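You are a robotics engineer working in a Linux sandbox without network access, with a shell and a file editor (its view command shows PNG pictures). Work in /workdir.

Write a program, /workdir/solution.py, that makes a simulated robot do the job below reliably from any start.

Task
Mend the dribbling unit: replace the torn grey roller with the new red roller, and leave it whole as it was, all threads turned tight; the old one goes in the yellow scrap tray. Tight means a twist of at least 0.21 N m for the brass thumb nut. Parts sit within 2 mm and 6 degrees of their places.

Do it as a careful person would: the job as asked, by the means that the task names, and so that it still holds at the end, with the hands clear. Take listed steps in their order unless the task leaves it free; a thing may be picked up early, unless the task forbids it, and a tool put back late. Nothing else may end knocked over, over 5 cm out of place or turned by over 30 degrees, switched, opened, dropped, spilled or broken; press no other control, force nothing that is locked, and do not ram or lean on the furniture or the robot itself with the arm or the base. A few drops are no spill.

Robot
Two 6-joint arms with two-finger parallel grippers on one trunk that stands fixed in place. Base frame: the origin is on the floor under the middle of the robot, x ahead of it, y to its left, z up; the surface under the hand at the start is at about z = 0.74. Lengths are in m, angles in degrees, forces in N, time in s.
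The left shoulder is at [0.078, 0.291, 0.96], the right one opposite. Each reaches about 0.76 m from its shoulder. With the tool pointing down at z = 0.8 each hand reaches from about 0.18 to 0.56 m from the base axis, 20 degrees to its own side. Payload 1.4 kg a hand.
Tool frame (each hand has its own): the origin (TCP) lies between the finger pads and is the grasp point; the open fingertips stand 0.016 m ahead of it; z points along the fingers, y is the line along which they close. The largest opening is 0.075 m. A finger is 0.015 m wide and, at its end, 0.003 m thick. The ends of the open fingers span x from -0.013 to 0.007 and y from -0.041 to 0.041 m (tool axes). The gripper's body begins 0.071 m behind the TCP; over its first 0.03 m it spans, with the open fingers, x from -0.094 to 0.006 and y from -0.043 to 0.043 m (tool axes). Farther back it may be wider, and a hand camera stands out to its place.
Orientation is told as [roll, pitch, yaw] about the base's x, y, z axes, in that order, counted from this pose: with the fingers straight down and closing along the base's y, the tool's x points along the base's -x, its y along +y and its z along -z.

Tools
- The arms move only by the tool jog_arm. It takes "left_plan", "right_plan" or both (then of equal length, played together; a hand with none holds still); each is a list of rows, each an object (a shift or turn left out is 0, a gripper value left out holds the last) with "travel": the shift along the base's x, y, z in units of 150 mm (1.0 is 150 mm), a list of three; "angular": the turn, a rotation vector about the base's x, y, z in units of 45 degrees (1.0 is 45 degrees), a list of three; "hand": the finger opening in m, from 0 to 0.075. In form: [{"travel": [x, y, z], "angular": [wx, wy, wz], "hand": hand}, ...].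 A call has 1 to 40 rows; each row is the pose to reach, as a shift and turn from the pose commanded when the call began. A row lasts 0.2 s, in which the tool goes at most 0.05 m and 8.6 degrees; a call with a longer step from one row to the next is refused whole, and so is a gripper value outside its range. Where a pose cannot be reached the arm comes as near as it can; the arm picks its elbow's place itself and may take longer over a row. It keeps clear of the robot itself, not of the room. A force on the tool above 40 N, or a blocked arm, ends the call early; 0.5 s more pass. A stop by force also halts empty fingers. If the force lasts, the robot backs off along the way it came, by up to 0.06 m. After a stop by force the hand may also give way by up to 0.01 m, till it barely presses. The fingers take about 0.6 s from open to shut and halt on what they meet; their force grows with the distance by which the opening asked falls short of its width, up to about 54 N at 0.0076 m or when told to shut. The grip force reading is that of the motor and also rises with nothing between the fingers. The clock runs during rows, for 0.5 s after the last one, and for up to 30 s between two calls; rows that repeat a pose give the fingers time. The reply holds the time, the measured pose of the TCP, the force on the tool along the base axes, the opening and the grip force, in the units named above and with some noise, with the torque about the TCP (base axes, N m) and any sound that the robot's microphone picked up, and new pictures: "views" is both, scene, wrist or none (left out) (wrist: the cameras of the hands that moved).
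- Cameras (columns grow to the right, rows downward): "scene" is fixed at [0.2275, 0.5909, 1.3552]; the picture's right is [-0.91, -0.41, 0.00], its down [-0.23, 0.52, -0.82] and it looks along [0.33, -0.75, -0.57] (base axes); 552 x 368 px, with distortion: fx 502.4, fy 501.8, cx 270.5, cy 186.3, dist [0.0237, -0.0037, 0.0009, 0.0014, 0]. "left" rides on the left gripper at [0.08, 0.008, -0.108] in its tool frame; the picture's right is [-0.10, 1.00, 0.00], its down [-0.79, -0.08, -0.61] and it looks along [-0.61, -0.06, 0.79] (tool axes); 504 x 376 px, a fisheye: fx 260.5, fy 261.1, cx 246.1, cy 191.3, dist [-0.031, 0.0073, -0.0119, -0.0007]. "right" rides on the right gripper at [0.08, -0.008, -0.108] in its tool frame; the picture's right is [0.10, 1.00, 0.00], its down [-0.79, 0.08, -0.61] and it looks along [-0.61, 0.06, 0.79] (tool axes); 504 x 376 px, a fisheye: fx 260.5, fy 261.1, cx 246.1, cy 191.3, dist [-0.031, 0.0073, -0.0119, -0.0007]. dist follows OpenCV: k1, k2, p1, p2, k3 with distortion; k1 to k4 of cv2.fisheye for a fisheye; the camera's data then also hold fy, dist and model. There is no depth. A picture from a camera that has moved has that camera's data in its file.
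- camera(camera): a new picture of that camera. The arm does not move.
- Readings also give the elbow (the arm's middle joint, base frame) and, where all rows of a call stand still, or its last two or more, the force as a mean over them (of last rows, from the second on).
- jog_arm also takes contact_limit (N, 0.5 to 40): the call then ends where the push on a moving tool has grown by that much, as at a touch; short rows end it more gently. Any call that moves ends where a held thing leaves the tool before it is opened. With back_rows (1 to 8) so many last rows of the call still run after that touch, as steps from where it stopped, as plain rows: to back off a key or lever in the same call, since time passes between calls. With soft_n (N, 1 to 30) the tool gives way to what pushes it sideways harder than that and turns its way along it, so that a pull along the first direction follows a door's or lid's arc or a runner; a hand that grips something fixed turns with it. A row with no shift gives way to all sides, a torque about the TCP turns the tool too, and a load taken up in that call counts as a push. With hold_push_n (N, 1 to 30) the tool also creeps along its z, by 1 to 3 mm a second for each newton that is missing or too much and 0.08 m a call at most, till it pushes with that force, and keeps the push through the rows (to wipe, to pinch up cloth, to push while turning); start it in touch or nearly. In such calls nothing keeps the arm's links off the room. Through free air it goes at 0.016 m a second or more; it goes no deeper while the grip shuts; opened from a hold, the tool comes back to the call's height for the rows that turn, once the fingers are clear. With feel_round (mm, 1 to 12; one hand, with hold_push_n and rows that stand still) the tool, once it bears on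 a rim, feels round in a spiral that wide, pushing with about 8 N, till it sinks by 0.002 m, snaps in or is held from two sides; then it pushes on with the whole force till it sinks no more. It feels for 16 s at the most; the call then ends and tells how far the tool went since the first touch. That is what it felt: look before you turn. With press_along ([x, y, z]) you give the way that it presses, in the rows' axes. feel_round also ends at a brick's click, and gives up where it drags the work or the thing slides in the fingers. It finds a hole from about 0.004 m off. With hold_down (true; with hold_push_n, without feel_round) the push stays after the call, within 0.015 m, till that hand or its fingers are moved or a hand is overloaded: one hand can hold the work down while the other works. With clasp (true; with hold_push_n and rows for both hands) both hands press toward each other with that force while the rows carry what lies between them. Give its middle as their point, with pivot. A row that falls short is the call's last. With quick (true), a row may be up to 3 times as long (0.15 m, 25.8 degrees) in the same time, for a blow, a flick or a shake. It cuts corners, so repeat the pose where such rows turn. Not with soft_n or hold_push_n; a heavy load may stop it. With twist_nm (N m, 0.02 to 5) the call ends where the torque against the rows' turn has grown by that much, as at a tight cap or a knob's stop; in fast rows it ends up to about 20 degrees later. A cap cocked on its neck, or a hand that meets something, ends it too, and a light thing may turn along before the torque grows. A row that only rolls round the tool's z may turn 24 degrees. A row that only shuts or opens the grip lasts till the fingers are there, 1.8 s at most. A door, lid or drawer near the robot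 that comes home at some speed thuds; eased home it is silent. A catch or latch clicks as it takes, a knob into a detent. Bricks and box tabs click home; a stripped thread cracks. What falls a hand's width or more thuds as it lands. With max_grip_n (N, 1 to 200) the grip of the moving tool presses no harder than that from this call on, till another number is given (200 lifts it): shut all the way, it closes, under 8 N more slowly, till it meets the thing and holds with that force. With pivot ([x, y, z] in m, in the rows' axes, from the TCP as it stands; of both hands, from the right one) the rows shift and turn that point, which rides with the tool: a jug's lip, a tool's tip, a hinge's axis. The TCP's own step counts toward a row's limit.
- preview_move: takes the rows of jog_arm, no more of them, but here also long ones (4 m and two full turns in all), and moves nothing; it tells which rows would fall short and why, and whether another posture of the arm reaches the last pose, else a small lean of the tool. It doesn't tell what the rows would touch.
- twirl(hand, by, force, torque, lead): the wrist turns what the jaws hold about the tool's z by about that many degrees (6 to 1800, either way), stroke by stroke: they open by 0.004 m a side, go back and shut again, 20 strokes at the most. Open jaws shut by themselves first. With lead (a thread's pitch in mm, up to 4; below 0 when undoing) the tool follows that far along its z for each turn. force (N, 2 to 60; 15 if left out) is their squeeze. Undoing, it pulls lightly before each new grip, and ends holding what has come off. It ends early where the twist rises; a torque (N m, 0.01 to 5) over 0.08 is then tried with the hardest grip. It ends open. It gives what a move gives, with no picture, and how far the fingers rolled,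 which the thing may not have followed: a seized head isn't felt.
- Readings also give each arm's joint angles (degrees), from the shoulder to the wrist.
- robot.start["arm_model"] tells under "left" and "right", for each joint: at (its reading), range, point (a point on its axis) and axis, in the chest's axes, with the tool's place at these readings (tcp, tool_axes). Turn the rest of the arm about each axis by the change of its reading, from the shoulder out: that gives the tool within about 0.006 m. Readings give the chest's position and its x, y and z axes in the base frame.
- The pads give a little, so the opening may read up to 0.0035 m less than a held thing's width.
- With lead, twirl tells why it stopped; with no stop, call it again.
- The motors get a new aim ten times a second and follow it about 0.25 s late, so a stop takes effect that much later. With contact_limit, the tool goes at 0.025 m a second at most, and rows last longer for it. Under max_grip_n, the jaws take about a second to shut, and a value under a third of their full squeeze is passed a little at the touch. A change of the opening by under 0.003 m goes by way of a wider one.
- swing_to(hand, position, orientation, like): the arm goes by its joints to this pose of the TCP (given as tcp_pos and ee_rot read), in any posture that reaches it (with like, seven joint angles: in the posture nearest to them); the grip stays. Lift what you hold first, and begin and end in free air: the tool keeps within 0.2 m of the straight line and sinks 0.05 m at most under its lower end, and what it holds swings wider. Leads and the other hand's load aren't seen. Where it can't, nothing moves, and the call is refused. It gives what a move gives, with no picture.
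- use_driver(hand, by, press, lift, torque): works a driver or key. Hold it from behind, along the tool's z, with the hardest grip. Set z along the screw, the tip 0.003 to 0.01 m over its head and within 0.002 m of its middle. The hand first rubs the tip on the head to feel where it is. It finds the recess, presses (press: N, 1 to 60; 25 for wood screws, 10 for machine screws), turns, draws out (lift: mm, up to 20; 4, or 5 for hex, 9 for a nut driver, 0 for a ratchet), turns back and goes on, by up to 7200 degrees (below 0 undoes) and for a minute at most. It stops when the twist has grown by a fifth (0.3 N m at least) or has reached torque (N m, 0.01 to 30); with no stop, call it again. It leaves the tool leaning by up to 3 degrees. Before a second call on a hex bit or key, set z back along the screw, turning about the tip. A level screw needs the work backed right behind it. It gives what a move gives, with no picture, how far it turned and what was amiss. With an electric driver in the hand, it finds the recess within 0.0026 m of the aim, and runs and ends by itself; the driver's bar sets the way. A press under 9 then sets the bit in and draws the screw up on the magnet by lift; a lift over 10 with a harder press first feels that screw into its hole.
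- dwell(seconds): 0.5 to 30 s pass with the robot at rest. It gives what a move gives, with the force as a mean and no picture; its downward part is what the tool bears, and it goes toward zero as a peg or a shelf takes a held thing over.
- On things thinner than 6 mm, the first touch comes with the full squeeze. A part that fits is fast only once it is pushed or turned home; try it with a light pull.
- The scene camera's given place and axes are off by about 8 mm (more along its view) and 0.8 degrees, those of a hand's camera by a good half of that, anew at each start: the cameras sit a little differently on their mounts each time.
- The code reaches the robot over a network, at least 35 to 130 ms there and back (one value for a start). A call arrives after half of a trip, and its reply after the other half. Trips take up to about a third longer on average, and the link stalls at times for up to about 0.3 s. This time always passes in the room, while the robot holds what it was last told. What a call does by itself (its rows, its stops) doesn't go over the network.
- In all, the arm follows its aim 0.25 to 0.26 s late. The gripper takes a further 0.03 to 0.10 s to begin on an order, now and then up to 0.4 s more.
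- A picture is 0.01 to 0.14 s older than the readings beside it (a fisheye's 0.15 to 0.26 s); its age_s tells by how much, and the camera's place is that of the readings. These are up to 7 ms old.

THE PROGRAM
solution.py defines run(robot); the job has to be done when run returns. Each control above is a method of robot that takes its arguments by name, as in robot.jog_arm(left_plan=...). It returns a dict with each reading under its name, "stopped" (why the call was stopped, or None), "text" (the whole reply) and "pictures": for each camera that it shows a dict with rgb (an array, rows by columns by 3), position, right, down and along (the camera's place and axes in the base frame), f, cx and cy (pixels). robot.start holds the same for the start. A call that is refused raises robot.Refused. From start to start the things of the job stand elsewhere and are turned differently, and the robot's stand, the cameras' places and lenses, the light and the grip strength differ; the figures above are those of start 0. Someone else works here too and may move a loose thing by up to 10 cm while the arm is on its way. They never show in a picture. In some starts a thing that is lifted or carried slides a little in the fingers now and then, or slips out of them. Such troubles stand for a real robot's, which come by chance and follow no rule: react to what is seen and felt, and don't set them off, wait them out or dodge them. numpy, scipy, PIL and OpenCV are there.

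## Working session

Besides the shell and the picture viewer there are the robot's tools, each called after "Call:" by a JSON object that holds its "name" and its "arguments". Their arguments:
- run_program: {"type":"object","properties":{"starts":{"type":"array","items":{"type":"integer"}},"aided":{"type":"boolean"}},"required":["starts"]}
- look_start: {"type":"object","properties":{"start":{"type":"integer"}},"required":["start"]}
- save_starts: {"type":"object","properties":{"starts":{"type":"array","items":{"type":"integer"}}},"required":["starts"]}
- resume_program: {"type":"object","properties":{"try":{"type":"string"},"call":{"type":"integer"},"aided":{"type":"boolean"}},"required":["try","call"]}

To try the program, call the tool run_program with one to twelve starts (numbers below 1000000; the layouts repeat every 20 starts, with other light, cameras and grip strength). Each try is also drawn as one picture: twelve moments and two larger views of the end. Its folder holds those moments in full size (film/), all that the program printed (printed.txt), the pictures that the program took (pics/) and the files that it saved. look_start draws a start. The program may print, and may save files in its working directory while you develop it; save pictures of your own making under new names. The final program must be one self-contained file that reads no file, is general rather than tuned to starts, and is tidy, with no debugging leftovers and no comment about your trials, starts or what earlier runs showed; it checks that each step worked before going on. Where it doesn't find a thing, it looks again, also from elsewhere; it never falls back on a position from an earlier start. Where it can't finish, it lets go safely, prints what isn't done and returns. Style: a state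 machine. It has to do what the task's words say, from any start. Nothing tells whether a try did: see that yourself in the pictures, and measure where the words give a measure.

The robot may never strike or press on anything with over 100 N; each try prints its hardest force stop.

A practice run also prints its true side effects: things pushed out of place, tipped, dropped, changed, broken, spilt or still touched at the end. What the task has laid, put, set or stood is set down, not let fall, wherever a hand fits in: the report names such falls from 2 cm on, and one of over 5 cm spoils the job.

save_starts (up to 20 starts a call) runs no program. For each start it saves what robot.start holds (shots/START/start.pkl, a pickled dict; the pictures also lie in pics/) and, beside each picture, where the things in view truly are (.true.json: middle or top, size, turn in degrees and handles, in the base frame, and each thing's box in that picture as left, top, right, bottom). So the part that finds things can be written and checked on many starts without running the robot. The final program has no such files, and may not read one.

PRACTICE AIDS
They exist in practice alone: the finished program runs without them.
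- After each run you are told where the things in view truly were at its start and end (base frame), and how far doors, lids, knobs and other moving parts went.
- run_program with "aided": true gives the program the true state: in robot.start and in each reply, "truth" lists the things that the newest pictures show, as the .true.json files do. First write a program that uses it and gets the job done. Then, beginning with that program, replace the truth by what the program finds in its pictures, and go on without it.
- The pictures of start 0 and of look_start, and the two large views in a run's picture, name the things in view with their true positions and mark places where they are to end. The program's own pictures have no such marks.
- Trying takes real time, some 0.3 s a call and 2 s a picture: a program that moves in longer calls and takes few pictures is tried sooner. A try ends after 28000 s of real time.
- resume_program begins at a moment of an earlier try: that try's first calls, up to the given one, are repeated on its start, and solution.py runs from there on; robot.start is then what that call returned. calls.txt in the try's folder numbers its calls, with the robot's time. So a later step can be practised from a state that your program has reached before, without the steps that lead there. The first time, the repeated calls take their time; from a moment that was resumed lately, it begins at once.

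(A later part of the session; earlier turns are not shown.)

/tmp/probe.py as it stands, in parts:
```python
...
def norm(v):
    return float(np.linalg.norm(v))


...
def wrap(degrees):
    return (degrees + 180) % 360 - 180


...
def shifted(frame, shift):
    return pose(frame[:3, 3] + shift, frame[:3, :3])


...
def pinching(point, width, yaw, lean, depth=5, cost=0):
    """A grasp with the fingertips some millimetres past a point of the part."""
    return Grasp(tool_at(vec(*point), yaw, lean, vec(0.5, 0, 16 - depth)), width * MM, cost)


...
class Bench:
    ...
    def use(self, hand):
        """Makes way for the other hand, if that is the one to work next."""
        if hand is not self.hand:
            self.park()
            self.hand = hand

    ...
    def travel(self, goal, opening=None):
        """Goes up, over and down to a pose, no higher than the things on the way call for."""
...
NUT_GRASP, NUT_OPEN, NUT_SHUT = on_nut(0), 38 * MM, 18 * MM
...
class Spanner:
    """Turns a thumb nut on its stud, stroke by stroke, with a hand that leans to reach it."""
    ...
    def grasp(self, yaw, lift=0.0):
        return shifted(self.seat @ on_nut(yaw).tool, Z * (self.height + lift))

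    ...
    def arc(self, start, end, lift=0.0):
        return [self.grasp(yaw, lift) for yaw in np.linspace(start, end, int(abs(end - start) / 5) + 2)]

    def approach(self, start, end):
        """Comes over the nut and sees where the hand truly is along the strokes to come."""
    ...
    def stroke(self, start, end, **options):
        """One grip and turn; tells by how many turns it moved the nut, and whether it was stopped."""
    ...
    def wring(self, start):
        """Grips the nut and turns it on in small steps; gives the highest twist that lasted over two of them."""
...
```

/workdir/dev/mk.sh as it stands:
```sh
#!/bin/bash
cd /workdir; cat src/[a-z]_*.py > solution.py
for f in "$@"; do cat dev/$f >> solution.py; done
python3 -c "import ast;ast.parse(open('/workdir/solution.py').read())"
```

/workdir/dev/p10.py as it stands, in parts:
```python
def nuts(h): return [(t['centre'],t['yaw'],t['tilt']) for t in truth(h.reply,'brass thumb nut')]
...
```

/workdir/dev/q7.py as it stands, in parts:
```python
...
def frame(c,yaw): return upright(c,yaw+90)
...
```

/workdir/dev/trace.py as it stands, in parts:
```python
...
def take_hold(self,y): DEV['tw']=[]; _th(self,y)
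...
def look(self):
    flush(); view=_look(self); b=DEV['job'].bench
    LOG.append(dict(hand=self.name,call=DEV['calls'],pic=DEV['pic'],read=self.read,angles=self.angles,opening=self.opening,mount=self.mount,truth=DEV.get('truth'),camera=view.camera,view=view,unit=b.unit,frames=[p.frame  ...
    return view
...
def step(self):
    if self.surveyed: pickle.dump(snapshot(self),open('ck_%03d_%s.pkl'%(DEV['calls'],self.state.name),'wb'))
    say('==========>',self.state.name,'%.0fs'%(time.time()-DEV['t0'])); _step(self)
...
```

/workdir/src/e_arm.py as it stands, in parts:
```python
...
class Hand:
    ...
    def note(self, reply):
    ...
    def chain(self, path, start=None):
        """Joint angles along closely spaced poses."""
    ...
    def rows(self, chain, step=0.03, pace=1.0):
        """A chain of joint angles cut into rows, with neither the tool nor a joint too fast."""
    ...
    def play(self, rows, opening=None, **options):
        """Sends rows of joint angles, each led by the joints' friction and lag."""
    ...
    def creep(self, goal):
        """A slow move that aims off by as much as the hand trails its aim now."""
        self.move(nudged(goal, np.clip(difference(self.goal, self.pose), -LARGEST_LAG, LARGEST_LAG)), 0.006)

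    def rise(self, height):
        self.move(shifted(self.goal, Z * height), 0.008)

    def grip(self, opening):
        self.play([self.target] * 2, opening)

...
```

```bash
cd /workdir; grep -E "release|DROP" runs/029_start3/printed.txt | cut -c1-200; grep -vE "learn|refit|travel" runs/031_start3/printed.txt | cut -c1-150 | head -190
```

```text
 117|   release [507 102 803] y-90 t0 [388 -13 747] y20 t0 | [491  50 797] y-90 t0 | [476  50 778] y-90 t0 | [570 220 753] y141 t0 4s
 206|   release [387 108 747] y136 t0 [388 -13 747] y20 t0 | [491  50 797] y-91 t0 | [476  50 778] y-90 t0 | [570 220 753] y141 t0 4s
 221| ######## DROP 0.17 blue clamp bridge (505 48 835.7 y-2 t1) [475  51 811] y-86 t13
 254|   release [387 108 747] y136 t0 [388 -13 747] y20 t0 | [313  44 751] y-89 t0 | [476  50 778] y-90 t0 | [570 220 753] y141 t0 6s
 278|   release [387 108 747] y136 t0 [388 -13 747] y20 t0 | [313  44 751] y-89 t0 | [ 497 -192  757] y-90 t7 | [570 220 753] y141 t0 4s
 293| ######## DROP 0.00 new red roller (571 219 785.2 y-131 t1) [570 219 753] y141 t1
 326|   release [387 108 747] y136 t0 [388 -13 747] y20 t0 | [313  44 751] y-89 t0 | [ 497 -192  757] y-90 t7 | [363 255 753] y91 t11 4s
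 399|   release [387 108 747] y136 t0 [388 -13 747] y20 t0 | [313  44 751] y-89 t0 | [ 497 -192  757] y-90 t7 | [476  50 778] y-90 t9 4s
 414| ######## DROP 1.00 blue clamp bridge (502 51 826.9 y-2 t1) [491  51 797] y-90 t0
 464|   release [387 108 747] y136 t0 [507  -2 809] y48 t0 | [491  51 797] y-90 t0 | [ 497 -192  757] y-90 t7 | [476  50 778] y-90 t9 4s
 599|   release [507 102 809] y135 t0 [507  -2 803] y12 t0 | [491  51 797] y-90 t0 | [ 497 -192  757] y-90 t7 | [476  50 778] y-90 t9 5s
 600|   __init__ left -85 35 0s
 615|   stroke 120  h5.7 l (506 107 821.1 y-86 t30) lag [-0.2 0.3 -0.2] o26.8 F[0.8 -1.2 -0.9] Tz0.03 [507 102 809] y9 t0 [507  -2 803] y29 t0 9s
 618|   stroke 122  h5.3 l (506 106 820.4 y-87 t30) lag [-0.2 -0.6 -0.5] o26.7 F[4.2 -0.8 3.9] Tz-0.04 [507 102 808] y-113 t0 [507  -2 803] y29 t0 10s
 621|   stroke 121  h5.0 l (505 107 820.6 y-87 t30) lag [-0.4 0.9 -0.0] o26.0 F[-5.6 0.8 -0.4] Tz0.08 [507 102 808] y128 t0 [507  -2 803] y29 t0 10s
 624|   stroke 121  h4.7 l (506 106 818.8 y-87 t30) lag [0.0 -0.0 -1.5] o26.5 F[-7.8 -0.6 -1.5] Tz0.05 [507 102 808] y7 t0 [507  -2 803] y29 t0 9s
 627|   stroke 121  h4.3 l (506 106 819.3 y-87 t30) lag [-0.0 -0.3 -0.7] o26.0 F[-6.6 1.0 0.6] Tz0.04 [507 102 807] y-114 t0 [507  -2 803] y29 t0 9s
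 630|   stroke 121  h4.0 l (506 106 818.1 y-87 t30) lag [-0.1 0.1 -1.5] o26.1 F[-5.5 -0.9 -3.0] Tz0.03 [507 102 807] y128 t0 [507  -2 803] y29 t0 10s
 633|   stroke 121  h3.6 l (506 106 818.1 y-87 t30) lag [-0.2 -0.3 -1.2] o27.0 F[-6.3 0.8 -3.4] Tz-0.06 [507 102 807] y6 t0 [507  -2 803] y29 t0 10s
 636|   stroke 121  h3.3 l (506 106 817.4 y-87 t30) lag [0.0 0.1 -1.6] o26.3 F[-1.8 -0.8 0.0] Tz-0.05 [507 102 806] y-116 t0 [507  -2 803] y29 t0 8s
 639|   stroke 121  h3.0 l (506 106 817.1 y-87 t30) lag [0.0 0.2 -1.5] o26.3 F[-6.0 0.0 0.1] Tz0.07 [507 102 806] y124 t0 [507  -2 803] y29 t0 8s
 642|   stroke 121  h2.6 l (506 106 816.8 y-87 t30) lag [-0.1 -0.1 -1.4] o26.7 F[1.0 -0.4 1.0] Tz0.01 [507 102 806] y4 t0 [507  -2 803] y29 t0 7s
 645|   stroke 121  h2.3 l (506 106 815.9 y-86 t30) lag [0.0 0.0 -2.0] o25.9 F[-4.0 -0.7 -3.1] Tz0.02 [507 102 805] y-118 t0 [507  -2 803] y29 t0 8s
 648|   stroke 121  h2.0 l (506 106 816.5 y-87 t30) lag [-0.2 0.2 -1.1] o26.8 F[-5.7 0.8 -3.3] Tz0.06 [507 102 805] y122 t0 [507  -2 803] y29 t0 7s
 651|   stroke 121  h1.6 l (506 106 816.5 y-86 t30) lag [-0.2 -0.3 -0.8] o26.7 F[0.3 -0.9 0.4] Tz0.05 [507 102 805] y0 t0 [507  -2 803] y29 t0 8s
 654|   stroke 121  h1.3 l (506 107 815.5 y-87 t30) lag [-0.2 0.6 -1.4] o25.9 F[-2.1 0.7 -0.1] Tz0.05 [507 102 804] y-120 t0 [507  -2 803] y29 t0 9s
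 657|   stroke 122  h1.0 l (505 106 815.3 y-87 t30) lag [-0.6 -0.1 -1.3] o26.9 F[5.5 0.9 4.0] Tz-0.07 [507 102 804] y118 t0 [507  -2 803] y29 t0 8s
 660|   stroke 121  h0.6 l (506 106 814.7 y-87 t30) lag [0.1 0.2 -1.5] o26.6 F[-7.8 0.2 -0.3] Tz0.02 [507 102 804] y-3 t0 [507  -2 803] y29 t0 11s
 663|   stroke 121  h0.3 l (506 106 814.6 y-87 t30) lag [0.0 -0.1 -1.3] o26.1 F[-7.7 0.8 0.2] Tz0.09 [507 102 803] y-123 t0 [507  -2 803] y29 t0 15s
 666|    ! jog_arm ['stopped in row 13 (left hand): the torque grew by the amount asked; the commanded pose is now the measured one']
 667|   stroke 121 STOP h0.0 l (505 105 815.7 y-87 t30) lag [-0.0 -0.2 0.1] o26.9 F[0.3 -0.4 0.9] Tz-0.07 [507 102 803] y116 t0 [507  -2 803] y29 t0 1
 669| grip hand 27.6 nut 116.0 z803.00 T [-8  9  3] F [0.5 -0.2 2.3] o26.8 g48
 670|   step hand 24.6 nut 113.0 z803.00 T [26 28 28] F [6.2 -3.8 -0.5] o26.8 g47
 671|   step hand 22.1 nut 111.0 z803.00 T [ 9 22 29] F [5.4 -2.7 -1.6] o26.8 g47
 672|   step hand 19.6 nut 108.0 z803.00 T [  0 -12  26] F [3.5 -2.8 -2.2] o26.8 g47
 673|   step hand 16.6 nut 106.0 z803.00 T [ 7 10 34] F [5.6 -3.6 -1.1] o26.8 g47
 674|   step hand 13.7 nut 103.0 z803.00 T [ 5 -7 39] F [4.2 -2.6 -1.7] o26.8 g47
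 675|   step hand 11.3 nut 101.0 z803.00 T [25 20 56] F [6.2 -4.9 -2.7] o26.8 g47
 676|   dwell hand 10.1 nut 100.0 z803.00 T [-1 -5 28] F [4.9 -3.2 -4.1] o26.8 g47
 677|   step hand 8.5 nut 98.0 z803.00 T [11 14 53] F [5.8 -3.5 -3.1] o26.8 g47
 678|   dwell hand 7.6 nut 98.0 z803.00 T [-5 -3 28] F [5.3 -2.3 -3.4] o26.8 g46
 679|   step hand 5.4 nut 97.0 z803.00 T [ 0 -8 50] F [-0.4 -0.4 -3.7] o26.8 g48
 680|   step hand 1.3 nut 95.0 z803.00 T [-23 -18  21] F [4.9 -1.6 -1.4] o26.8 g47
 681|   step hand -2.1 nut 91.0 z803.00 T [-18  14  15] F [5.1 -1.8 -2.1] o26.8 g47
 682|   step hand -5.3 nut 88.0 z803.00 T [-13   4  17] F [3.9 -2.0 -2.7] o26.8 g47
 683|   step hand -8.0 nut 85.0 z803.00 T [-13   4  18] F [4.5 -1.8 -2.4] o26.8 g47
 684|   step hand -10.9 nut 82.0 z803.00 T [-15  -6  17] F [2.3 -0.9 -2.7] o26.8 g47
 685|   step hand -13.9 nut 80.0 z803.00 T [-4 22 19] F [5.2 -2.7 -2.5] o26.8 g47
 686|   step hand -16.9 nut 77.0 z803.00 T [-5 21 18] F [5.5 -2.9 -1.3] o26.8 g47
 688| grip hand 27.5 nut 77.0 z803.00 T [-14 -13  -1] F [-4.9 3.8 1.0] o26.5 g48
 689|   step hand 26.3 nut 76.0 z803.00 T [18  0 52] F [-0.7 -0.7 -2.2] o26.5 g47
 690|   dwell hand 25.6 nut 76.0 z803.00 T [20  4 46] F [0.0 -0.2 -3.2] o26.5 g47
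 691|   step hand 23.7 nut 76.0 z803.00 T [ 6 -2 58] F [3.2 -2.6 -0.9] o26.5 g48
 692|   dwell hand 22.9 nut 75.0 z803.00 T [ 7 -2 45] F [4.6 -3.1 -1.1] o26.5 g47
 693|   step hand 20.4 nut 75.0 z803.00 T [14 10 58] F [4.9 -4.2 -0.1] o26.6 g48
 694|   dwell hand 19.7 nut 75.0 z803.00 T [ 4 -2 44] F [3.7 -2.0 -1.8] o26.6 g47
 695|   step hand 17.3 nut 75.0 z803.00 T [ 7  3 54] F [0.6 -0.8 -0.5] o26.5 g47
 696|   dwell hand 16.6 nut 74.0 z803.00 T [ 1 -4 36] F [0.5 -0.9 -3.0] o26.5 g47
 697|   step hand 14.1 nut 74.0 z803.00 T [-4 -3 44] F [3.6 -3.4 -0.3] o26.8 g46
 698|   step hand 10.7 nut 74.0 z803.00 T [10  2 32] F [4.1 -2.6 -2.7] o26.5 g45
 699|   step hand 7.2 nut 74.0 z803.00 T [ 7  4 29] F [4.4 -2.0 -1.7] o26.3 g44
 700|   step hand 4.5 nut 74.0 z803.00 T [15 -7 32] F [-0.5 0.1 -4.2] o26.0 g43
 701|   step hand 1.8 nut 74.0 z803.00 T [22 -4 38] F [4.2 -3.1 -3.8] o26.0 g41
 702|   step hand 0.1 nut 74.0 z803.00 T [25 10 68] F [5.5 -5.0 -2.0] o26.0 g42
 703|   dwell hand -0.6 nut 73.0 z803.00 T [27  1 50] F [5.1 -3.1 -4.5] o26.0 g43
 704|   step hand -2.3 nut 73.0 z803.00 T [24 10 75] F [6.4 -3.8 -2.9] o26.2 g43
 705|   dwell hand -3.1 nut 72.0 z803.00 T [14 -5 57] F [4.4 -2.7 -5.2] o26.2 g43
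 706|   step hand -5.1 nut 72.0 z803.00 T [ 3 -6 76] F [-1.6 0.0 -4.5] o26.1 g44
 707|   dwell hand -6.2 nut 71.0 z803.00 T [ 0 -2 62] F [-0.4 -0.3 -4.6] o26.2 g44
 708|   step hand -8.1 nut 71.0 z803.00 T [13 -4 82] F [-1.1 -0.6 -3.5] o26.4 g45
 709|   dwell hand -9.2 nut 70.0 z803.00 T [-5 -3 57] F [0.0 0.6 -4.4] o26.4 g45
 710|   step hand -11.5 nut 70.0 z803.00 T [11  5 71] F [2.6 -2.5 -2.2] o26.3 g46
 711|   dwell hand -12.3 nut 69.0 z803.00 T [-1  9 57] F [2.7 -1.0 -2.6] o26.3 g46
 712|   step hand -14.5 nut 69.0 z803.00 T [16 20 66] F [5.9 -3.5 -1.3] o26.5 g47
 713|   dwell hand -15.2 nut 69.0 z803.00 T [-2 16 52] F [5.4 -1.0 -2.5] o26.6 g46
 715| grip hand 27.4 nut 69.0 z803.00 T [-9  1  4] F [-3.9 3.0 1.2] o26.3 g45
 716|   step hand 25.0 nut 66.0 z803.00 T [-10   6  16] F [3.6 -2.0 -0.2] o26.4 g45
 717|   step hand 21.8 nut 63.0 z803.00 T [ 1 14 13] F [4.5 -3.1 -0.7] o26.4 g45
 718|   step hand 18.9 nut 60.0 z803.00 T [ 2 13 16] F [5.4 -3.3 -0.2] o26.4 g44
 719|   step hand 16.2 nut 57.0 z803.00 T [-9 -8 18] F [3.7 -2.8 -0.2] o26.5 g45
 720|   step hand 13.1 nut 54.0 z803.00 T [-20  -9  22] F [4.1 -0.9 0.3] o26.2 g45
 721|   step hand 10.1 nut 51.0 z803.00 T [-10   5  18] F [3.7 -2.3 -1.9] o26.2 g45
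 722|   step hand 7.2 nut 48.0 z803.00 T [-14 -17  21] F [-1.2 2.5 -6.0] o26.2 g45
 723|   step hand 4.4 nut 46.0 z803.00 T [-23 -15  18] F [-1.3 2.2 -3.9] o26.3 g44
 724|   step hand 1.2 nut 42.0 z803.00 T [-8 15 20] F [4.2 -3.1 -0.9] o26.3 g44
 725|   step hand -1.7 nut 39.0 z803.00 T [-14  11  19] F [5.0 -1.7 -0.9] o26.3 g45
 726|   step hand -4.8 nut 36.0 z803.00 T [-8 22 25] F [5.9 -2.5 0.3] o26.3 g45
 727|   step hand -7.6 nut 33.0 z803.00 T [-21  -3  28] F [3.3 -0.6 -1.8] o26.3 g44
 728|   step hand -10.6 nut 30.0 z803.00 T [-11  -3  20] F [3.7 -2.2 -2.5] o26.3 g45
 729|   step hand -13.6 nut 27.0 z803.00 T [-6  0 26] F [4.1 -1.2 -1.9] o26.4 g44
 730|   step hand -16.5 nut 24.0 z803.00 T [-13 -11  27] F [-2.1 2.0 -3.5] o26.4 g45
 732| grip hand 27.6 nut 24.0 z803.00 T [15 27  4] F [0.0 -0.6 1.3] o26.3 g52
 733|   step hand 25.0 nut 22.0 z803.00 T [-15 -26  14] F [-0.1 0.1 -1.7] o26.3 g51
 734|   step hand 21.8 nut 19.0 z803.00 T [ 7  5 16] F [-0.4 0.5 -3.0] o26.0 g51
 735|   step hand 19.1 nut 17.0 z803.00 T [  2 -12  20] F [-0.9 2.0 -4.5] o26.0 g52
 736|   step hand 16.2 nut 15.0 z803.00 T [ 6 16 30] F [5.0 -2.0 -1.1] o26.0 g51
 737|   step hand 13.0 nut 12.0 z803.00 T [-5  6 22] F [2.5 -1.4 -0.9] o26.0 g51
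 738|   step hand 10.3 nut 9.0 z803.00 T [ 1 14 28] F [6.9 -2.3 -1.8] o26.0 g51
 739|   step hand 7.3 nut 6.0 z803.00 T [-11 -18  21] F [3.1 -1.7 -2.4] o26.0 g51
 740|   step hand 4.5 nut 4.0 z803.00 T [-16 -20  21] F [3.5 -1.8 -2.1] o26.0 g51
 741|   step hand 1.6 nut 1.0 z803.00 T [-15 -16  25] F [-2.1 0.6 -3.7] o26.0 g51
 742|   step hand -1.4 nut -2.0 z803.00 T [ 8 18 37] F [6.6 -2.5 -2.5] o26.0 g51
 743|   step hand -4.2 nut -5.0 z803.00 T [-10 -15  25] F [1.0 -1.0 -2.9] o26.0 g50
 744|   step hand -7.2 nut -7.0 z803.00 T [-16 -14  31] F [1.8 -1.8 -2.7] o26.0 g51
 745|   step hand -10.5 nut -11.0 z803.00 T [-16  -8  28] F [2.2 -1.4 -2.2] o26.0 g51
 746|   step hand -13.2 nut -13.0 z803.00 T [-15   2  31] F [5.5 -2.9 -1.7] o26.0 g51
 747|   step hand -16.1 nut -16.0 z803.00 T [-16 -24  31] F [-3.0 0.7 -2.8] o26.0 g51
 749| grip hand 27.6 nut -16.0 z803.00 T [-18 -12  -6] F [-5.8 4.1 0.2] o26.5 g45
 750|   step hand 25.2 nut -16.0 z803.00 T [ 1 -1 28] F [3.7 -2.9 0.4] o26.1 g44
 751|   step hand 22.3 nut -16.0 z803.00 T [  1 -18  27] F [2.6 -0.5 -2.9] o26.0 g43
 752|   step hand 20.0 nut -16.0 z803.00 T [10  2 43] F [4.4 -3.1 -2.8] o25.9 g42
 753|   step hand 17.8 nut -16.0 z803.00 T [12 -4 62] F [1.7 -1.7 -4.5] o25.9 g42
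 754|   dwell hand 17.5 nut -16.0 z803.00 T [23  1 55] F [1.9 -1.4 -5.6] o25.9 g43
 755|   step hand 15.6 nut -16.0 z803.00 T [20  0 78] F [0.3 -1.7 -3.9] o26.3 g43
 756|   dwell hand 15.2 nut -16.0 z803.00 T [22 -2 69] F [2.0 -1.2 -5.6] o26.3 g43
 757|   step hand 12.7 nut -16.0 z803.00 T [25 16 75] F [5.4 -4.3 -2.6] o26.3 g44
 758|   dwell hand 12.4 nut -16.0 z803.00 T [ 8 12 71] F [5.5 -3.4 -4.0] o26.4 g44
 760| grip hand 27.5 nut -16.0 z803.00 T [-22 -26 -12] F [-4.9 3.1 -0.6] o26.5 g42
 761|   step hand 24.4 nut -16.0 z803.00 T [  3 -11   9] F [2.0 -1.1 -1.4] o26.0 g51
 762|   step hand 22.1 nut -17.0 z803.00 T [-1 -9 19] F [-0.3 -0.7 -1.2] o26.1 g50
 763|   step hand 19.5 nut -18.0 z803.00 T [-11  -9  23] F [3.7 -2.6 -0.3] o26.0 g50
 764|   step hand 17.0 nut -18.0 z803.00 T [21 -5 55] F [1.0 -1.6 -0.4] o26.0 g50
 765|   dwell hand 16.8 nut -18.0 z803.00 T [  0 -10  44] F [-2.5 1.3 -2.9] o26.0 g50
 766|   step hand 15.3 nut -18.0 z803.00 T [ 7 -5 72] F [-0.2 -2.5 -1.3] o26.0 g50
 767|   dwell hand 15.0 nut -18.0 z803.00 T [25  2 66] F [1.4 -0.6 -1.9] o26.0 g50
 768|   step hand 12.7 nut -18.0 z803.00 T [22  7 86] F [1.6 -1.1 -0.7] o26.1 g52
 769|   dwell hand 12.4 nut -18.0 z803.00 T [20 -2 80] F [-1.4 0.4 -3.6] o26.1 g52
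 771| grip hand 27.5 nut -18.0 z803.00 T [-7 -6  6] F [-5.9 2.9 2.0] o26.8 g44
 772|   step hand 25.2 nut -18.0 z803.00 T [ 8 -3 29] F [1.4 -0.2 -3.0] o26.3 g43
 773|   step hand 21.9 nut -18.0 z803.00 T [  2 -10  18] F [1.8 -1.1 -3.0] o26.1 g52
 774|   step hand 19.6 nut -18.0 z803.00 T [ 8 -4 32] F [4.1 -2.9 -3.1] o25.7 g50
 775|   step hand 17.4 nut -18.0 z803.00 T [ 8  2 58] F [4.1 -2.4 -2.3] o25.8 g50
 776|   dwell hand 17.1 nut -18.0 z803.00 T [ 8 -2 45] F [4.4 -3.4 -2.2] o25.8 g51
 777|   step hand 15.2 nut -18.0 z803.00 T [36  4 76] F [0.3 -1.3 -3.0] o25.8 g50
 778|   dwell hand 15.0 nut -18.0 z803.00 T [32  4 65] F [0.5 0.1 -2.7] o25.8 g51
 779|   step hand 13.3 nut -18.0 z803.00 T [ 37  24 103] F [5.7 -5.1 -2.4] o26.1 g52
 780|   dwell hand 12.9 nut -18.0 z803.00 T [29  9 86] F [4.3 -3.2 -3.3] o26.1 g52
 782| undo grip hand -77.5 nut -18.0 z803.00 T [  8 -21  -1] F [-6.4 0.9 0.1] o26.4 g45
 783|   undo hand -76.3 nut -18.0 z803.00 T [ -4  15 -60] F [4.9 -1.0 0.1] o26.9 g45
 784|   undo hand -73.0 nut -18.0 z803.00 T [  0  19 -50] F [5.4 -0.8 -0.8] o27.0 g45
 785|   undo hand -70.3 nut -18.0 z803.00 T [  2   7 -55] F [5.6 -0.7 -1.9] o27.0 g46
 786|   undo hand -66.8 nut -18.0 z803.00 T [  0  -1 -45] F [2.4 -0.7 -2.0] o26.9 g45
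 787|   undo hand -63.4 nut -18.0 z803.00 T [ -6  18 -36] F [6.4 -1.2 -1.6] o26.6 g44
 788|   undo hand -60.2 nut -18.0 z803.00 T [  0 -10 -23] F [3.6 -0.5 -1.6] o26.6 g43
 789|   undo hand -56.3 nut -18.0 z803.00 T [-16 -17  -4] F [-3.4 0.6 -5.4] o26.0 g51
 790|   undo hand -54.2 nut -17.0 z803.00 T [  0 -13 -20] F [1.9 -0.6 -3.8] o25.9 g50
 791|   undo hand -51.5 nut -14.0 z803.00 T [  1 -23 -20] F [0.5 -0.9 -0.8] o25.9 g50
 792|   undo hand -48.3 nut -11.0 z803.00 T [ -3 -20 -18] F [3.9 -2.0 -2.6] o25.6 g50
 793|   undo hand -45.1 nut -8.0 z803.00 T [ -3 -18 -16] F [1.7 -0.6 0.9] o25.6 g50
 794|   undo hand -42.2 nut -5.0 z803.00 T [  9  10 -25] F [6.4 -1.4 0.2] o25.6 g51
 795|   undo hand -39.1 nut -2.0 z803.00 T [  6   6 -20] F [5.7 -1.3 1.1] o25.6 g50
 796|   undo hand -35.7 nut 1.0 z803.00 T [ 10  30 -19] F [6.4 -1.3 -0.4] o25.6 g50
 797|   undo hand -32.6 nut 4.0 z803.00 T [-10  -6 -18] F [0.1 -0.6 -4.6] o25.6 g50
 798|   undo hand -29.6 nut 7.0 z803.00 T [  0  23 -18] F [6.8 -2.3 -0.4] o25.6 g50
 799|   undo hand -26.8 nut 10.0 z803.00 T [  0  23 -23] F [7.6 -1.2 -1.2] o25.6 g50
 800|   undo hand -25.4 nut 10.0 z803.00 T [-35  13 -65] F [-0.3 3.3 -4.6] o25.6 g50
 801|   undo hand -21.1 nut 13.0 z803.00 T [  3  -2 -25] F [1.0 0.5 -4.5] o25.7 g51
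 802|   undo hand -17.9 nut 17.0 z803.00 T [ 29  24 -20] F [6.6 -2.6 -0.5] o25.7 g51
 803|   undo hand -14.8 nut 20.0 z803.00 T [  8  -5 -19] F [-1.7 2.4 -0.5] o25.7 g51
 804|   undo hand -11.8 nut 23.0 z803.00 T [  9  29 -27] F [5.4 -1.8 0.3] o25.7 g51
 805|   undo hand -11.1 nut 23.0 z803.00 T [-24  30 -75] F [4.7 2.3 -0.2] o25.7 g51
[{'name': 'brass thumb nut', 'centre': [0.507, 0.102, 0.803], 'size': [0.028, 0.027, 0.014], 'yaw': 23.0, 'tilt': 0, 'foot_top_z': [0.796, 0.81]}, {'n
clock: 1673.1
left_tcp_pos: [0.5077, 0.1065, 0.8068]
left_ee_rot: [0.9, -27.1, -12.9]
left_ft_force: [4.7, 2.3, -0.2]
left_torque: [-0.24, 0.3, -0.75]
left_opening: 0.0257
left_grip_force: 51.0
left_joint angles: [24.5, 41.6, 0.0, 89.6, 22.3, 96.2, 10.4]
left_elbow: [0.2388, 0.22, 1.1596]
right_tcp_pos: [0.2494, -0.3586, 0.9655]
right_ee_rot: [1.6, -2.3, -1.6]
right_ft_force: [-0.3, 0.8, -0.6]
right_torque: [-0.01, 0.0, 0.01]
right_opening: 0.0365
right_grip_force: 0.1
right_joint angles: [-15.9, -8.4, 0.0, 115.3, 71.2, 87.8, -14.2]
right_elbow: [0.0411, -0.2971, 1.2224]
left joints allow a turn about the tool's z of: [130.0, -100.0]
chest position: [0.0001, -0.0, 0.9601]
chest axes: [[1.0, 0.0, -0.0002], [0.0, 1.0, -0.0001], [0.0002, 0.0001, 1.0]]
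stops so far: 1, the hardest at 43 N
 805| maxrss MB 147 cpu 11.585873905
```

```bash
cd /workdir; cat > dev/x_tight.py <<'E'

def nyaw(nut):
    ts=[t for t in DEV['truth'] if t['name']==nut.name and 'centre' in t]
    t=min(ts,key=lambda t:norm(np.array(t['centre'])-nut.frame[:3,3])); return t['yaw']
_say=say
def say(*a):
    if str(a[0]).startswith(('@','   !')): _say(*a)
def main(job):
    b=job.bench; job.step()
    A={'last':None,'sum':0}
    def tot(nut):
        y=nyaw(nut); A['sum']+=0 if A['last'] is None else wrap(y-A['last']); A['last']=y; return A['sum']
    def slow(S,sign,lift=0):
        h=S.hand; start=(S.low+S.high)/2-sign*22
        if lift: h.grip(NUT_OPEN); h.play(h.rows(h.chain(S.arc(S.yaw(),start,lift))))
        else: S.take_hold(start)
        a0=last=tot(S.nut); out=[]
        for yaw in start+sign*np.arange(3,46,3):
            h.play(h.chain([S.grasp(yaw,lift)])[1:]*2); a=tot(S.nut); out.append('%d%s'%(round(100*h.torque[2]),'*' if abs(a-last)<1.5 and not lift else '')); last=a
        say('@ %s %4d..%4d'%('air' if lift else 'slow',a0,last),' '.join(out))
    def fast(S,sign):
        a0=tot(S.nut); S.stroke(*((S.low,S.high) if sign>0 else (S.high,S.low))); S.nut.frame=S.seat
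        say('@ fast %4d..%4d Tz %.2f'%(a0,tot(S.nut),S.hand.torque[2]))
    for k,nut in enumerate(b.nuts):
        A.update(last=None,sum=0)
        S=Spanner(b,nut); S.approach(S.high,S.low); say('@ nut',k,S.hand.name,S.low,S.high)
        slow(S,1,0.014); slow(S,-1,0.014)
        if k==0:
            for _ in range(8): slow(S,1)
            for _ in range(14): slow(S,-1)
        else:
            for _ in range(4): slow(S,-1)
            for _ in range(6): fast(S,-1)
            for _ in range(2): slow(S,-1)
            for _ in range(4): slow(S,1)
        S.hand.grip(NUT_OPEN); S.hand.rise(0.03)
E
dev/mk.sh trace.py x_tight.py
```

```text
(no output)
```

Call:
{"name": "run_program", "arguments": {"starts": [4,6,9], "aided": true}}

```text
start 4: the program crashed; ended at 708 s after 582 calls; force stops 0; side effects: none; picture: runs/032_start4/film.png
truly, at the start (base frame, m): new red roller middle [0.359, 0.095, 0.753], turned -17.0 degrees; blue clamp bridge middle [0.491, 0.05, 0.797], turned -90.0 degrees; brass thumb nut middle [0.507, 0.102, 0.803], turned -90.0 degrees; brass thumb nut middle [0.507, -0.002, 0.803], turned -90.0 degrees; torn grey roller middle [0.476, 0.05, 0.778], turned -90.0 degrees; yellow scrap tray top [0.5, -0.21, 0.744], turned -90.0 degrees; yellow scrap tray middle [0.5, -0.21, 0.757], turned -90.0 degrees; sponge middle [0.24, 0.27, 0.756]; orange ball middle [0.49, 0.4, 0.765], turned -90.0 degrees
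truly, at the end (base frame, m): new red roller middle [0.359, 0.095, 0.753], turned -17.0 degrees; blue clamp bridge middle [0.491, 0.05, 0.797], turned -90.0 degrees; brass thumb nut middle [0.507, 0.102, 0.803], turned 109.0 degrees; brass thumb nut middle [0.507, -0.002, 0.803], turned -147.0 degrees; torn grey roller middle [0.476, 0.05, 0.778], turned -90.0 degrees; yellow scrap tray top [0.5, -0.21, 0.744], turned -90.0 degrees; leaflet middle [0.678, 0.132, 0.873], turned -99.0 degrees; orange ball middle [0.49, 0.4, 0.765], turned -90.0 degrees; sponge middle [0.24, 0.27, 0.756]; yellow scrap tray middle [0.5, -0.21, 0.757], turned -90.0 degrees
left -85 35
 481| @ air    0..   0 -7 -3 3 -5 -5 -6 -6 -9 -4 -4 -3 -3 -7 -6 -5
 498| @ air    0..   0 2 4 7 4 6 9 5 5 -1 4 1 2 3 3 3
 515| @ slow    0.. -30 14 7 17 25 22 29 35 38 46 47 42* 40* 30* 16* 47*
 532| @ slow  -30.. -41 20* 14* 33* 49* 52 62 66 56 62* 73* 72* 68* 60* 59* 43*
 549| @ slow  -41.. -50 60* 56* 49* 47* 40* 19* 34* 57* 70* 84 82* 94 92* 87* 72*
 566| @ slow  -50.. -53 67* 73* 79* 69* 66* 51* 45* 43* 29* 35* 54* 58* 70* 82* 69*
 569|    ! jog_arm ['stopped in row 9 (left hand): the held thing left the tool; the commanded pose is now the measured one']
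 570| @ fast  -53.. -54 Tz 0.09
 573| @ fast  -54..-161 Tz 0.66
 576|    ! jog_arm ['stopped in row 9 (left hand): the held thing left the tool; the commanded pose is now the measured one']
 577| @ fast -161..-161 Tz 0.08
 580| @ fast -161..-161 Tz 0.63
 581|    ! jog_arm ["left hand out of reach, approached as far as the arm can: row 1 (row 1: the arm can't take that pose from this posture; short by 0.0 m and 3.0 degrees)"]
Traceback (most recent call last):
  File "solution.py", line 1978, in run
    try: globals().get('main',Job.run)(job)
         ~~~~~~~~~~~~~~~~~~~~~~~~~~~~~^^^^^
  File "solution.py", line 2014, in main
    for _ in range(6): fast(S,-1)
                       ~~~~^^^^^^
  File "solution.py", line 2003, in fast
    a0=tot(S.nut); S.stroke(*((S.low,S.high) if sign>0 else (S.high,S.low))); S.nut.frame=S.seat
                   ~~~~~~~~^^^^^^^^^^^^^^^^^^^^^^^^^^^^^^^^^^^^^^^^^^^^^^^^^
  File "solution.py", line 1931, in f
    try: r=old(self,*a,**k)
           ~~~^^^^^^^^^^^^^
  File "solution.py", line 1662, in stroke
    self.take_hold(start)
    ~~~~~~~~~~~~~~^^^^^^^
  File "solution.py", line 1907, in take_hold
    def take_hold(self,y): DEV['tw']=[]; _th(self,y)
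                                         ~~~^^^^^^^^
  File "solution.py", line 1655, in take_hold
    hand.play([hand.target, back[1], back[1]] + hand.rows(back[1:], pace=1.2) + back[-1:] + hand.rows(down, 0.006), NUT_OPEN)
    ~~~~~~~~~^^^^^^^^^^^^^^^^^^^^^^^^^^^^^^^^^^^^^^^^^^^^^^^^^^^^^^^^^^^^^^^^^^^^^^^^^^^^^^^^^^^^^^^^^^^^^^^^^^^^^^^^^^^^^^^^
  File "solution.py", line 869, in play
    raise Stopped(stop or short)
<run_path>.Stopped: left hand out of reach, approached as far as the arm can

start 6: the program ran to its end; ended at 846 s after 688 calls; force stops 0; side effects: none; picture: runs/032_start6/film.png
truly, at the start (base frame, m): new red roller middle [0.413, 0.152, 0.753], turned 95.0 degrees; blue clamp bridge middle [0.491, -0.05, 0.797], turned -90.0 degrees; brass thumb nut middle [0.507, 0.002, 0.803], turned -90.0 degrees; brass thumb nut middle [0.507, -0.102, 0.803], turned -90.0 degrees; torn grey roller middle [0.476, -0.05, 0.778], turned -90.0 degrees; yellow scrap tray top [0.5, -0.31, 0.744], turned -90.0 degrees; sponge middle [0.24, 0.17, 0.756]; yellow scrap tray middle [0.5, -0.31, 0.757], turned -90.0 degrees; orange ball middle [0.49, 0.3, 0.765], turned -90.0 degrees
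truly, at the end (base frame, m): new red roller middle [0.413, 0.152, 0.753], turned 95.0 degrees; blue clamp bridge middle [0.491, -0.05, 0.797], turned -90.0 degrees; brass thumb nut middle [0.507, 0.002, 0.803], turned 118.0 degrees; brass thumb nut middle [0.507, -0.102, 0.803], turned -149.0 degrees; torn grey roller middle [0.476, -0.05, 0.778], turned -90.0 degrees; yellow scrap tray top [0.5, -0.31, 0.744], turned -90.0 degrees; leaflet middle [0.77, -0.127, 0.873], turned -90.0 degrees; sponge middle [0.24, 0.17, 0.756]; orange ball middle [0.49, 0.3, 0.765], turned -90.0 degrees; yellow scrap tray middle [0.5, -0.31, 0.757], turned -90.0 degrees
9 -7 -12 -9 -8 -10 -6 -6 -11 -7 -11 -8 -10
 194| @ slow  274.. 319 -9 -8 -8 -5 -7 -7 -6 -4 -7 -5 -11 -8 -8 -8 -9
 211| @ slow  319.. 363 -7 -7 -1 -6 -10 -6 -3 -6 -4 -7 -10 -6 -10 -9 -5
 228| @ slow  364.. 318 6 5 10 12 6 10 9 7 9 5 9 4 9 10 7
 245| @ slow  318.. 273 7 6 8 7 8 10 5 8 11 10 9 9 11 11 8
 262| @ slow  272.. 228 8 7 6 5 8 10 2 7 11 8 10 5 11 6 5
 279| @ slow  228.. 183 8 8 8 5 8 9 7 7 9 7 5 6 8 6 5
 296| @ slow  183.. 137 7 9 9 9 10 12 6 5 9 11 10 7 6 11 12
 313| @ slow  137..  92 11 10 10 5 7 7 9 10 13 7 7 8 11 12 9
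 330| @ slow   92..  47 10 9 6 5 12 9 9 -1 6 7 8 11 8 10 6
 347| @ slow   47..   2 8 7 8 8 5 6 7 11 5 9 6 4 6 15 8
 364| @ slow    2.. -39 9 14 11 19 26 31 31 33 35 42 49 59 61 59 73
 381| @ slow  -39.. -50 66* 82 85 95 91* 91* 83* 82* 69* 67* 56* 54* 40* 26* 44*
 398| @ slow  -50.. -58 28* 28* 30* 64* 88* 98* 115 114* 104* 90* 86* 78* 73* 64* 52*
 415| @ slow  -58.. -61 47* 41* 38* 28* 43* 53* 83* 96* 109* 102* 98* 94* 83* 73* 66*
 432| @ slow  -61.. -64 67* 64* 59* 51* 38* 22* 37* 64* 73* 85* 83* 83* 80* 73* 64*
 449| @ slow  -64.. -67 72* 65* 66* 55* 44* 32* 33* 39* 76* 87* 107* 104* 104* 81* 87*
 463| @ nut 1 right -25 95
 480| @ air    0..   0 -6 -3 -3 -2 -5 -2 -7 1 -5 -2 -4 -5 -2 -4 -7
 497| @ air    0..   0 5 7 1 6 5 3 -1 6 4 5 4 6 7 4 6
 514| @ slow    0.. -37 13 16 16 17 20 24 31 28 37 43 50 59 59 60 66
 531| @ slow  -37.. -48 20* 38* 60* 76* 76 78 92 88 83* 83* 79* 46* 23* 19* 32*
 548| @ slow  -48.. -58 55* 55* 38* 38* 27* 49* 71* 89* 104* 106 117 98* 100* 91* 87*
 565| @ slow  -58.. -61 70* 82* 71* 66* 60* 52* 51* 29* 38* 47* 70* 81* 81* 89* 83*
 568|    ! jog_arm ['stopped in row 10 (right hand): the held thing left the tool; the commanded pose is now the measured one']
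 569| @ fast  -61.. -65 Tz 0.03
 572| @ fast  -65..-161 Tz 0.49
 575| @ fast -161..-161 Tz 0.37
 578| @ fast -161..-161 Tz 0.41
 581| @ fast -161..-161 Tz 0.34
 584| @ fast -161..-161 Tz 0.37
 601| @ slow -161..-161 51* 42* 33* 29* 24* 18* 40* 57* 78* 98* 106* 96* 76* 64* 67*
 618| @ slow -161..-161 74* 69* 63* 49* 40* 28* 41* 49* 98* 116* 114* 102* 93* 79* 72*
 635| @ slow -161..-159 -63* -73* -69* -62* -57* -40* -29* -37* -46* -67* -91* -92* -85* -87* -71*
 652| @ slow -159..-157 -69* -88* -79* -60* -50* -43* -40* -24* -34* -48* -86* -105* -104* -103* -99*
 669| @ slow -156..-155 -80* -78* -87* -78* -65* -61* -52* -42* -23* -28* -58* -76* -92* -82* -87*
 686| @ slow -154..-152 -82* -88* -86* -92* -80* -72* -51* -53* -37* -19* -27* -60* -77* -96* -93*

start 9: the program crashed; ended at 465 s after 384 calls; force stops 0; side effects: none; picture: runs/032_start9/film.png
truly, at the start (base frame, m): new red roller middle [0.431, 0.206, 0.753], turned 23.0 degrees; blue clamp bridge middle [0.541, 0.1, 0.797], turned -90.0 degrees; brass thumb nut middle [0.557, 0.152, 0.803], turned -90.0 degrees; brass thumb nut middle [0.557, 0.048, 0.803], turned -90.0 degrees; torn grey roller middle [0.526, 0.1, 0.778], turned -90.0 degrees; yellow scrap tray top [0.55, -0.16, 0.744], turned -90.0 degrees; sponge middle [0.29, 0.32, 0.756]; yellow scrap tray middle [0.55, -0.16, 0.757], turned -90.0 degrees; orange ball middle [0.54, 0.45, 0.765], turned -90.0 degrees
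truly, at the end (base frame, m): new red roller middle [0.431, 0.206, 0.753], turned 23.0 degrees; blue clamp bridge middle [0.541, 0.1, 0.797], turned -90.0 degrees; brass thumb nut middle [0.557, 0.152, 0.803], turned -90.0 degrees; brass thumb nut middle [0.557, 0.048, 0.803], turned -145.0 degrees; torn grey roller middle [0.526, 0.1, 0.778], turned -90.0 degrees; yellow scrap tray top [0.55, -0.16, 0.744], turned -90.0 degrees; yellow scrap tray middle [0.55, -0.16, 0.757], turned -90.0 degrees; leaflet middle [0.731, 0.203, 0.873], turned -94.0 degrees; sponge middle [0.29, 0.32, 0.756]; orange ball middle [0.54, 0.45, 0.765], turned -90.0 degrees
-8 -13 -9 -9 -4 -7 -7 -9 -9 -8 -7 -6 -4 -8
 110| @ slow   46..  88 -6 -5 -9 -7 -4 -7 -5 -8 0 -4 -8 -8 -10 -6 -5
 127| @ slow   88.. 133 -2 -7 -6 -3 -6 -7 -9 -8 -6 -7 -8 -8 -10 -9 -7
 144| @ slow  133.. 179 -6 -11 -7 -11 -8 -7 -5 -10 -8 -8 -10 -6 -11 -8 -4
 161| @ slow  179.. 227 -8 -5 -6 -8 -9 -10 -12 -4 -9 -8 -5 -8 -7 -8 -8
 178| @ slow  227.. 270 -4 -9 -6 -7 -6 -6 -3 -7 -7 -4 -5 -9 -4 -3 -5
 195| @ slow  270.. 314 -9 -5 -4 -5 -2 -9 -7 -5 -5 -4 -7 -7 -7 -11 -7
 212| @ slow  314.. 360 -10 -7 -9 -5 -8 -11 -5 -6 -8 -7 -7 -5 -7 -11 -6
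 229| @ slow  360.. 315 3 9 -1 5 8 9 6 5 7 9 6 7 7 10 6
 246| @ slow  314.. 268 7 4 3 9 8 6 4 3 10 4 5 7 7 5 8
 263| @ slow  267.. 222 4 5 6 9 7 8 11 10 4 7 3 8 4 8 8
 280| @ slow  222.. 177 7 6 8 6 5 8 6 9 5 7 6 1 7 5 4
 297| @ slow  177.. 131 7 4 8 8 8 11 7 7 4 5 5 9 9 6 7
 314| @ slow  131..  85 5 7 4 8 5 3 7 11 9 7 11 5 7 8 5
 331| @ slow   85..  39 3 7 5 7 7 9 8 9 7 9 6 6 4 11 8
 348| @ slow   40..  -4 11 -1 8 7 4 7 7 9 10 10 9 12 9 10 9
 365| @ slow   -4.. -30 19 21 19 24 28 33 44 45 46 52* 38* 25* 37* 26* 47*
 382| @ slow  -30.. -55 9* 27* 25 14 18 37 52* 18 18 11 17 61* 64* 65* 68*
 383|    ! jog_arm ["left hand out of reach, approached as far as the arm can: row 1 (row 1: the arm can't take that pose from this posture; short by 0.0 m and 4.0 degrees)"]
Traceback (most recent call last):
  File "solution.py", line 1978, in run
    try: globals().get('main',Job.run)(job)
         ~~~~~~~~~~~~~~~~~~~~~~~~~~~~~^^^^^
  File "solution.py", line 2011, in main
    for _ in range(14): slow(S,-1)
                        ~~~~^^^^^^
  File "solution.py", line 1997, in slow
    else: S.take_hold(start)
          ~~~~~~~~~~~^^^^^^^
  File "solution.py", line 1907, in take_hold
    def take_hold(self,y): DEV['tw']=[]; _th(self,y)
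                                         ~~~^^^^^^^^
  File "solution.py", line 1655, in take_hold
    hand.play([hand.target, back[1], back[1]] + hand.rows(back[1:], pace=1.2) + back[-1:] + hand.rows(down, 0.006), NUT_OPEN)
    ~~~~~~~~~^^^^^^^^^^^^^^^^^^^^^^^^^^^^^^^^^^^^^^^^^^^^^^^^^^^^^^^^^^^^^^^^^^^^^^^^^^^^^^^^^^^^^^^^^^^^^^^^^^^^^^^^^^^^^^^^
  File "solution.py", line 869, in play
    raise Stopped(stop or short)
<run_path>.Stopped: left hand out of reach, approached as far as the arm can
```

```bash
cd /workdir; for s in 4 6 9; do echo "## $s"; grep -E "@|!" runs/032_start$s/printed.txt | head -27 | cut -c1-130 | awk 'NR<8 || NR>18'; done
```

```text
## 4
  41| @ nut 0 right -25 95
  58| @ air    0..   0 -6 -7 -1 -2 -3 -1 -8 -9 -6 -2 -6 -5 -4 -6 -3
  75| @ air    0..   0 5 3 8 5 4 3 6 5 5 7 0 3 6 5 5
  92| @ slow    0..  42 -7* -11 -5 -9 -6 -8 -3 -10 -6 -6 -7 -5 -3 -9 -6
 109| @ slow   43..  87 -7 -3 -7 -6 -6 -4 -7 -7 -8 -8 -10 -6 -8 -5 -7
 126| @ slow   88.. 134 -9 -5 -9 -8 -9 -9 -8 -10 -11 -7 -10 -7 -7 -8 -9
 143| @ slow  135.. 182 -6 -5 -6 -13 -3 -6 -9 -6 -7 -6 -9 -6 -11 -11 -8
 347| @ slow   52..   7 5 9 11 3 3 4 9 6 5 5 6 7 5 10 7
 364| @ slow    7.. -35 10 11 13 15 14 22 25 27 35 38 41 48 60 56 66
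 381| @ slow  -35.. -47 43* 58* 72 71 84 80 85* 79* 80* 76* 65* 64* 61* 55* 46*
 398| @ slow  -47.. -51 44* 40* 27* 17* 35* 52* 81* 95* 92* 91* 83* 76* 70* 64* 49*
 415| @ slow  -51.. -54 56* 50* 51* 40* 27* 38* 43* 60* 78* 69* 75* 73* 64* 59* 57*
 432| @ slow  -55.. -56 47* 42* 42* 32* 26* 10* 23* 48* 56* 69* 67* 64* 56* 55* 50*
 449| @ slow  -56.. -59 46* 47* 59* 46* 44* 38* 20* 38* 47* 65* 78* 67* 67* 70* 59*
 464| @ nut 1 left -85 35
 481| @ air    0..   0 -7 -3 3 -5 -5 -6 -6 -9 -4 -4 -3 -3 -7 -6 -5
## 6
  41| @ nut 0 right -35 85
  58| @ air    0..   0 -5 -4 -5 -2 -7 -5 -3 -6 -6 -4 -4 -6 -4 -6 -6
  75| @ air    0..   0 6 7 2 7 9 5 3 6 3 5 5 5 6 7 1
  92| @ slow    0..  44 -9 -12 -9 -8 -11 -5 -10 -9 -5 -14 -8 -5 -6 -7 -4
 109| @ slow   44..  90 -8 -10 -6 -11 -9 -9 -6 -7 -8 -5 -8 -8 -12 -7 -7
 126| @ slow   91.. 137 -6 -9 -10 -9 -9 -7 -10 -6 -9 -4 -8 -12 -4 -9 -9
 143| @ slow  137.. 181 -10 -7 -11 -8 -6 -4 -9 -10 -7 -4 -8 -10 -12 -10 -5
 347| @ slow   47..   2 8 7 8 8 5 6 7 11 5 9 6 4 6 15 8
 364| @ slow    2.. -39 9 14 11 19 26 31 31 33 35 42 49 59 61 59 73
 381| @ slow  -39.. -50 66* 82 85 95 91* 91* 83* 82* 69* 67* 56* 54* 40* 26* 44*
 398| @ slow  -50.. -58 28* 28* 30* 64* 88* 98* 115 114* 104* 90* 86* 78* 73* 64* 52*
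 415| @ slow  -58.. -61 47* 41* 38* 28* 43* 53* 83* 96* 109* 102* 98* 94* 83* 73* 66*
 432| @ slow  -61.. -64 67* 64* 59* 51* 38* 22* 37* 64* 73* 85* 83* 83* 80* 73* 64*
 449| @ slow  -64.. -67 72* 65* 66* 55* 44* 32* 33* 39* 76* 87* 107* 104* 104* 81* 87*
 463| @ nut 1 right -25 95
 480| @ air    0..   0 -6 -3 -3 -2 -5 -2 -7 1 -5 -2 -4 -5 -2 -4 -7
## 9
  42| @ nut 0 left -85 30
  59| @ air    0..   0 -5 -4 -1 -5 -5 -5 -5 -5 -6 -3 -6 -2 -5 -1 -3
  76| @ air    0..   0 4 3 4 1 6 2 0 3 1 5 3 6 2 8 3
  93| @ slow    0..  46 -7 -8 -13 -9 -9 -4 -7 -7 -9 -9 -8 -7 -6 -4 -8
 110| @ slow   46..  88 -6 -5 -9 -7 -4 -7 -5 -8 0 -4 -8 -8 -10 -6 -5
 127| @ slow   88.. 133 -2 -7 -6 -3 -6 -7 -9 -8 -6 -7 -8 -8 -10 -9 -7
 144| @ slow  133.. 179 -6 -11 -7 -11 -8 -7 -5 -10 -8 -8 -10 -6 -11 -8 -4
 348| @ slow   40..  -4 11 -1 8 7 4 7 7 9 10 10 9 12 9 10 9
 365| @ slow   -4.. -30 19 21 19 24 28 33 44 45 46 52* 38* 25* 37* 26* 47*
 382| @ slow  -30.. -55 9* 27* 25 14 18 37 52* 18 18 11 17 61* 64* 65* 68*
 383|    ! jog_arm ["left hand out of reach, approached as far as the arm can: row 1 (row 1: the arm can't take that pose from thi
```

```bash
cd /workdir; python3 - <<'E'
s=open('/workdir/dev/x_tight.py').read()
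i=s.index("    for k,nut in enumerate(b.nuts):")
s=s[:i]+'''    Ss=[]
    if job.bench.unit[1,3]<0.09 and job.bench.unit[1,3]>0:
        nut=b.nuts[1]; h=b.hands[0]; b.use(h); g=b.unit@nut.seat@pinching((0,0,9.5),27.5,0,0).tool
        b.travel(shifted(g,Z*0.035),0.04); b.look(True); h.creep(shifted(g,Z*0.014)); b.look(True); h.creep(g); b.look(True); h.creep(g); tot(nut)
        for kw in (dict(by=-200,lead=-1),dict(by=720,lead=1,torque=0.25),dict(by=360,lead=1,torque=0.3),dict(by=360,lead=1,torque=0.45),dict(by=360,lead=1,torque=0.7),dict(by=-120,lead=-1,force=50)):
            r=h.robot.twirl(hand='left',**kw); h.note(r); say('@ twirl',kw,tot(nut),[l for l in r['text'].split('\\n') if not l.startswith(('left_','right_','chest','clock'))])
        return
    for k,nut in enumerate(b.nuts):
        A.update(last=None,sum=0)
        S=Spanner(b,nut); S.approach(S.high,S.low); say('@ nut',k,S.hand.name,S.low,S.high); tot(nut)
        p=S.wring(S.high-20); say('@ wring',p,tot(nut),' '.join(DEV['tw']))
        S.hand.grip(NUT_OPEN); S.hand.rise(0.03)
    for k,nut in enumerate(b.nuts):
        A.update(last=-90,sum=0)
        S=Spanner(b,nut); S.approach(S.high,S.low)
        slow(S,1); slow(S,-1); slow(S,1); slow(S,1)
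        S.hand.grip(NUT_OPEN); S.hand.rise(0.03)
'''
open('/workdir/dev/x_tight2.py','w').write(s)
E
dev/mk.sh trace.py x_tight2.py
```

```text
(no output)
```

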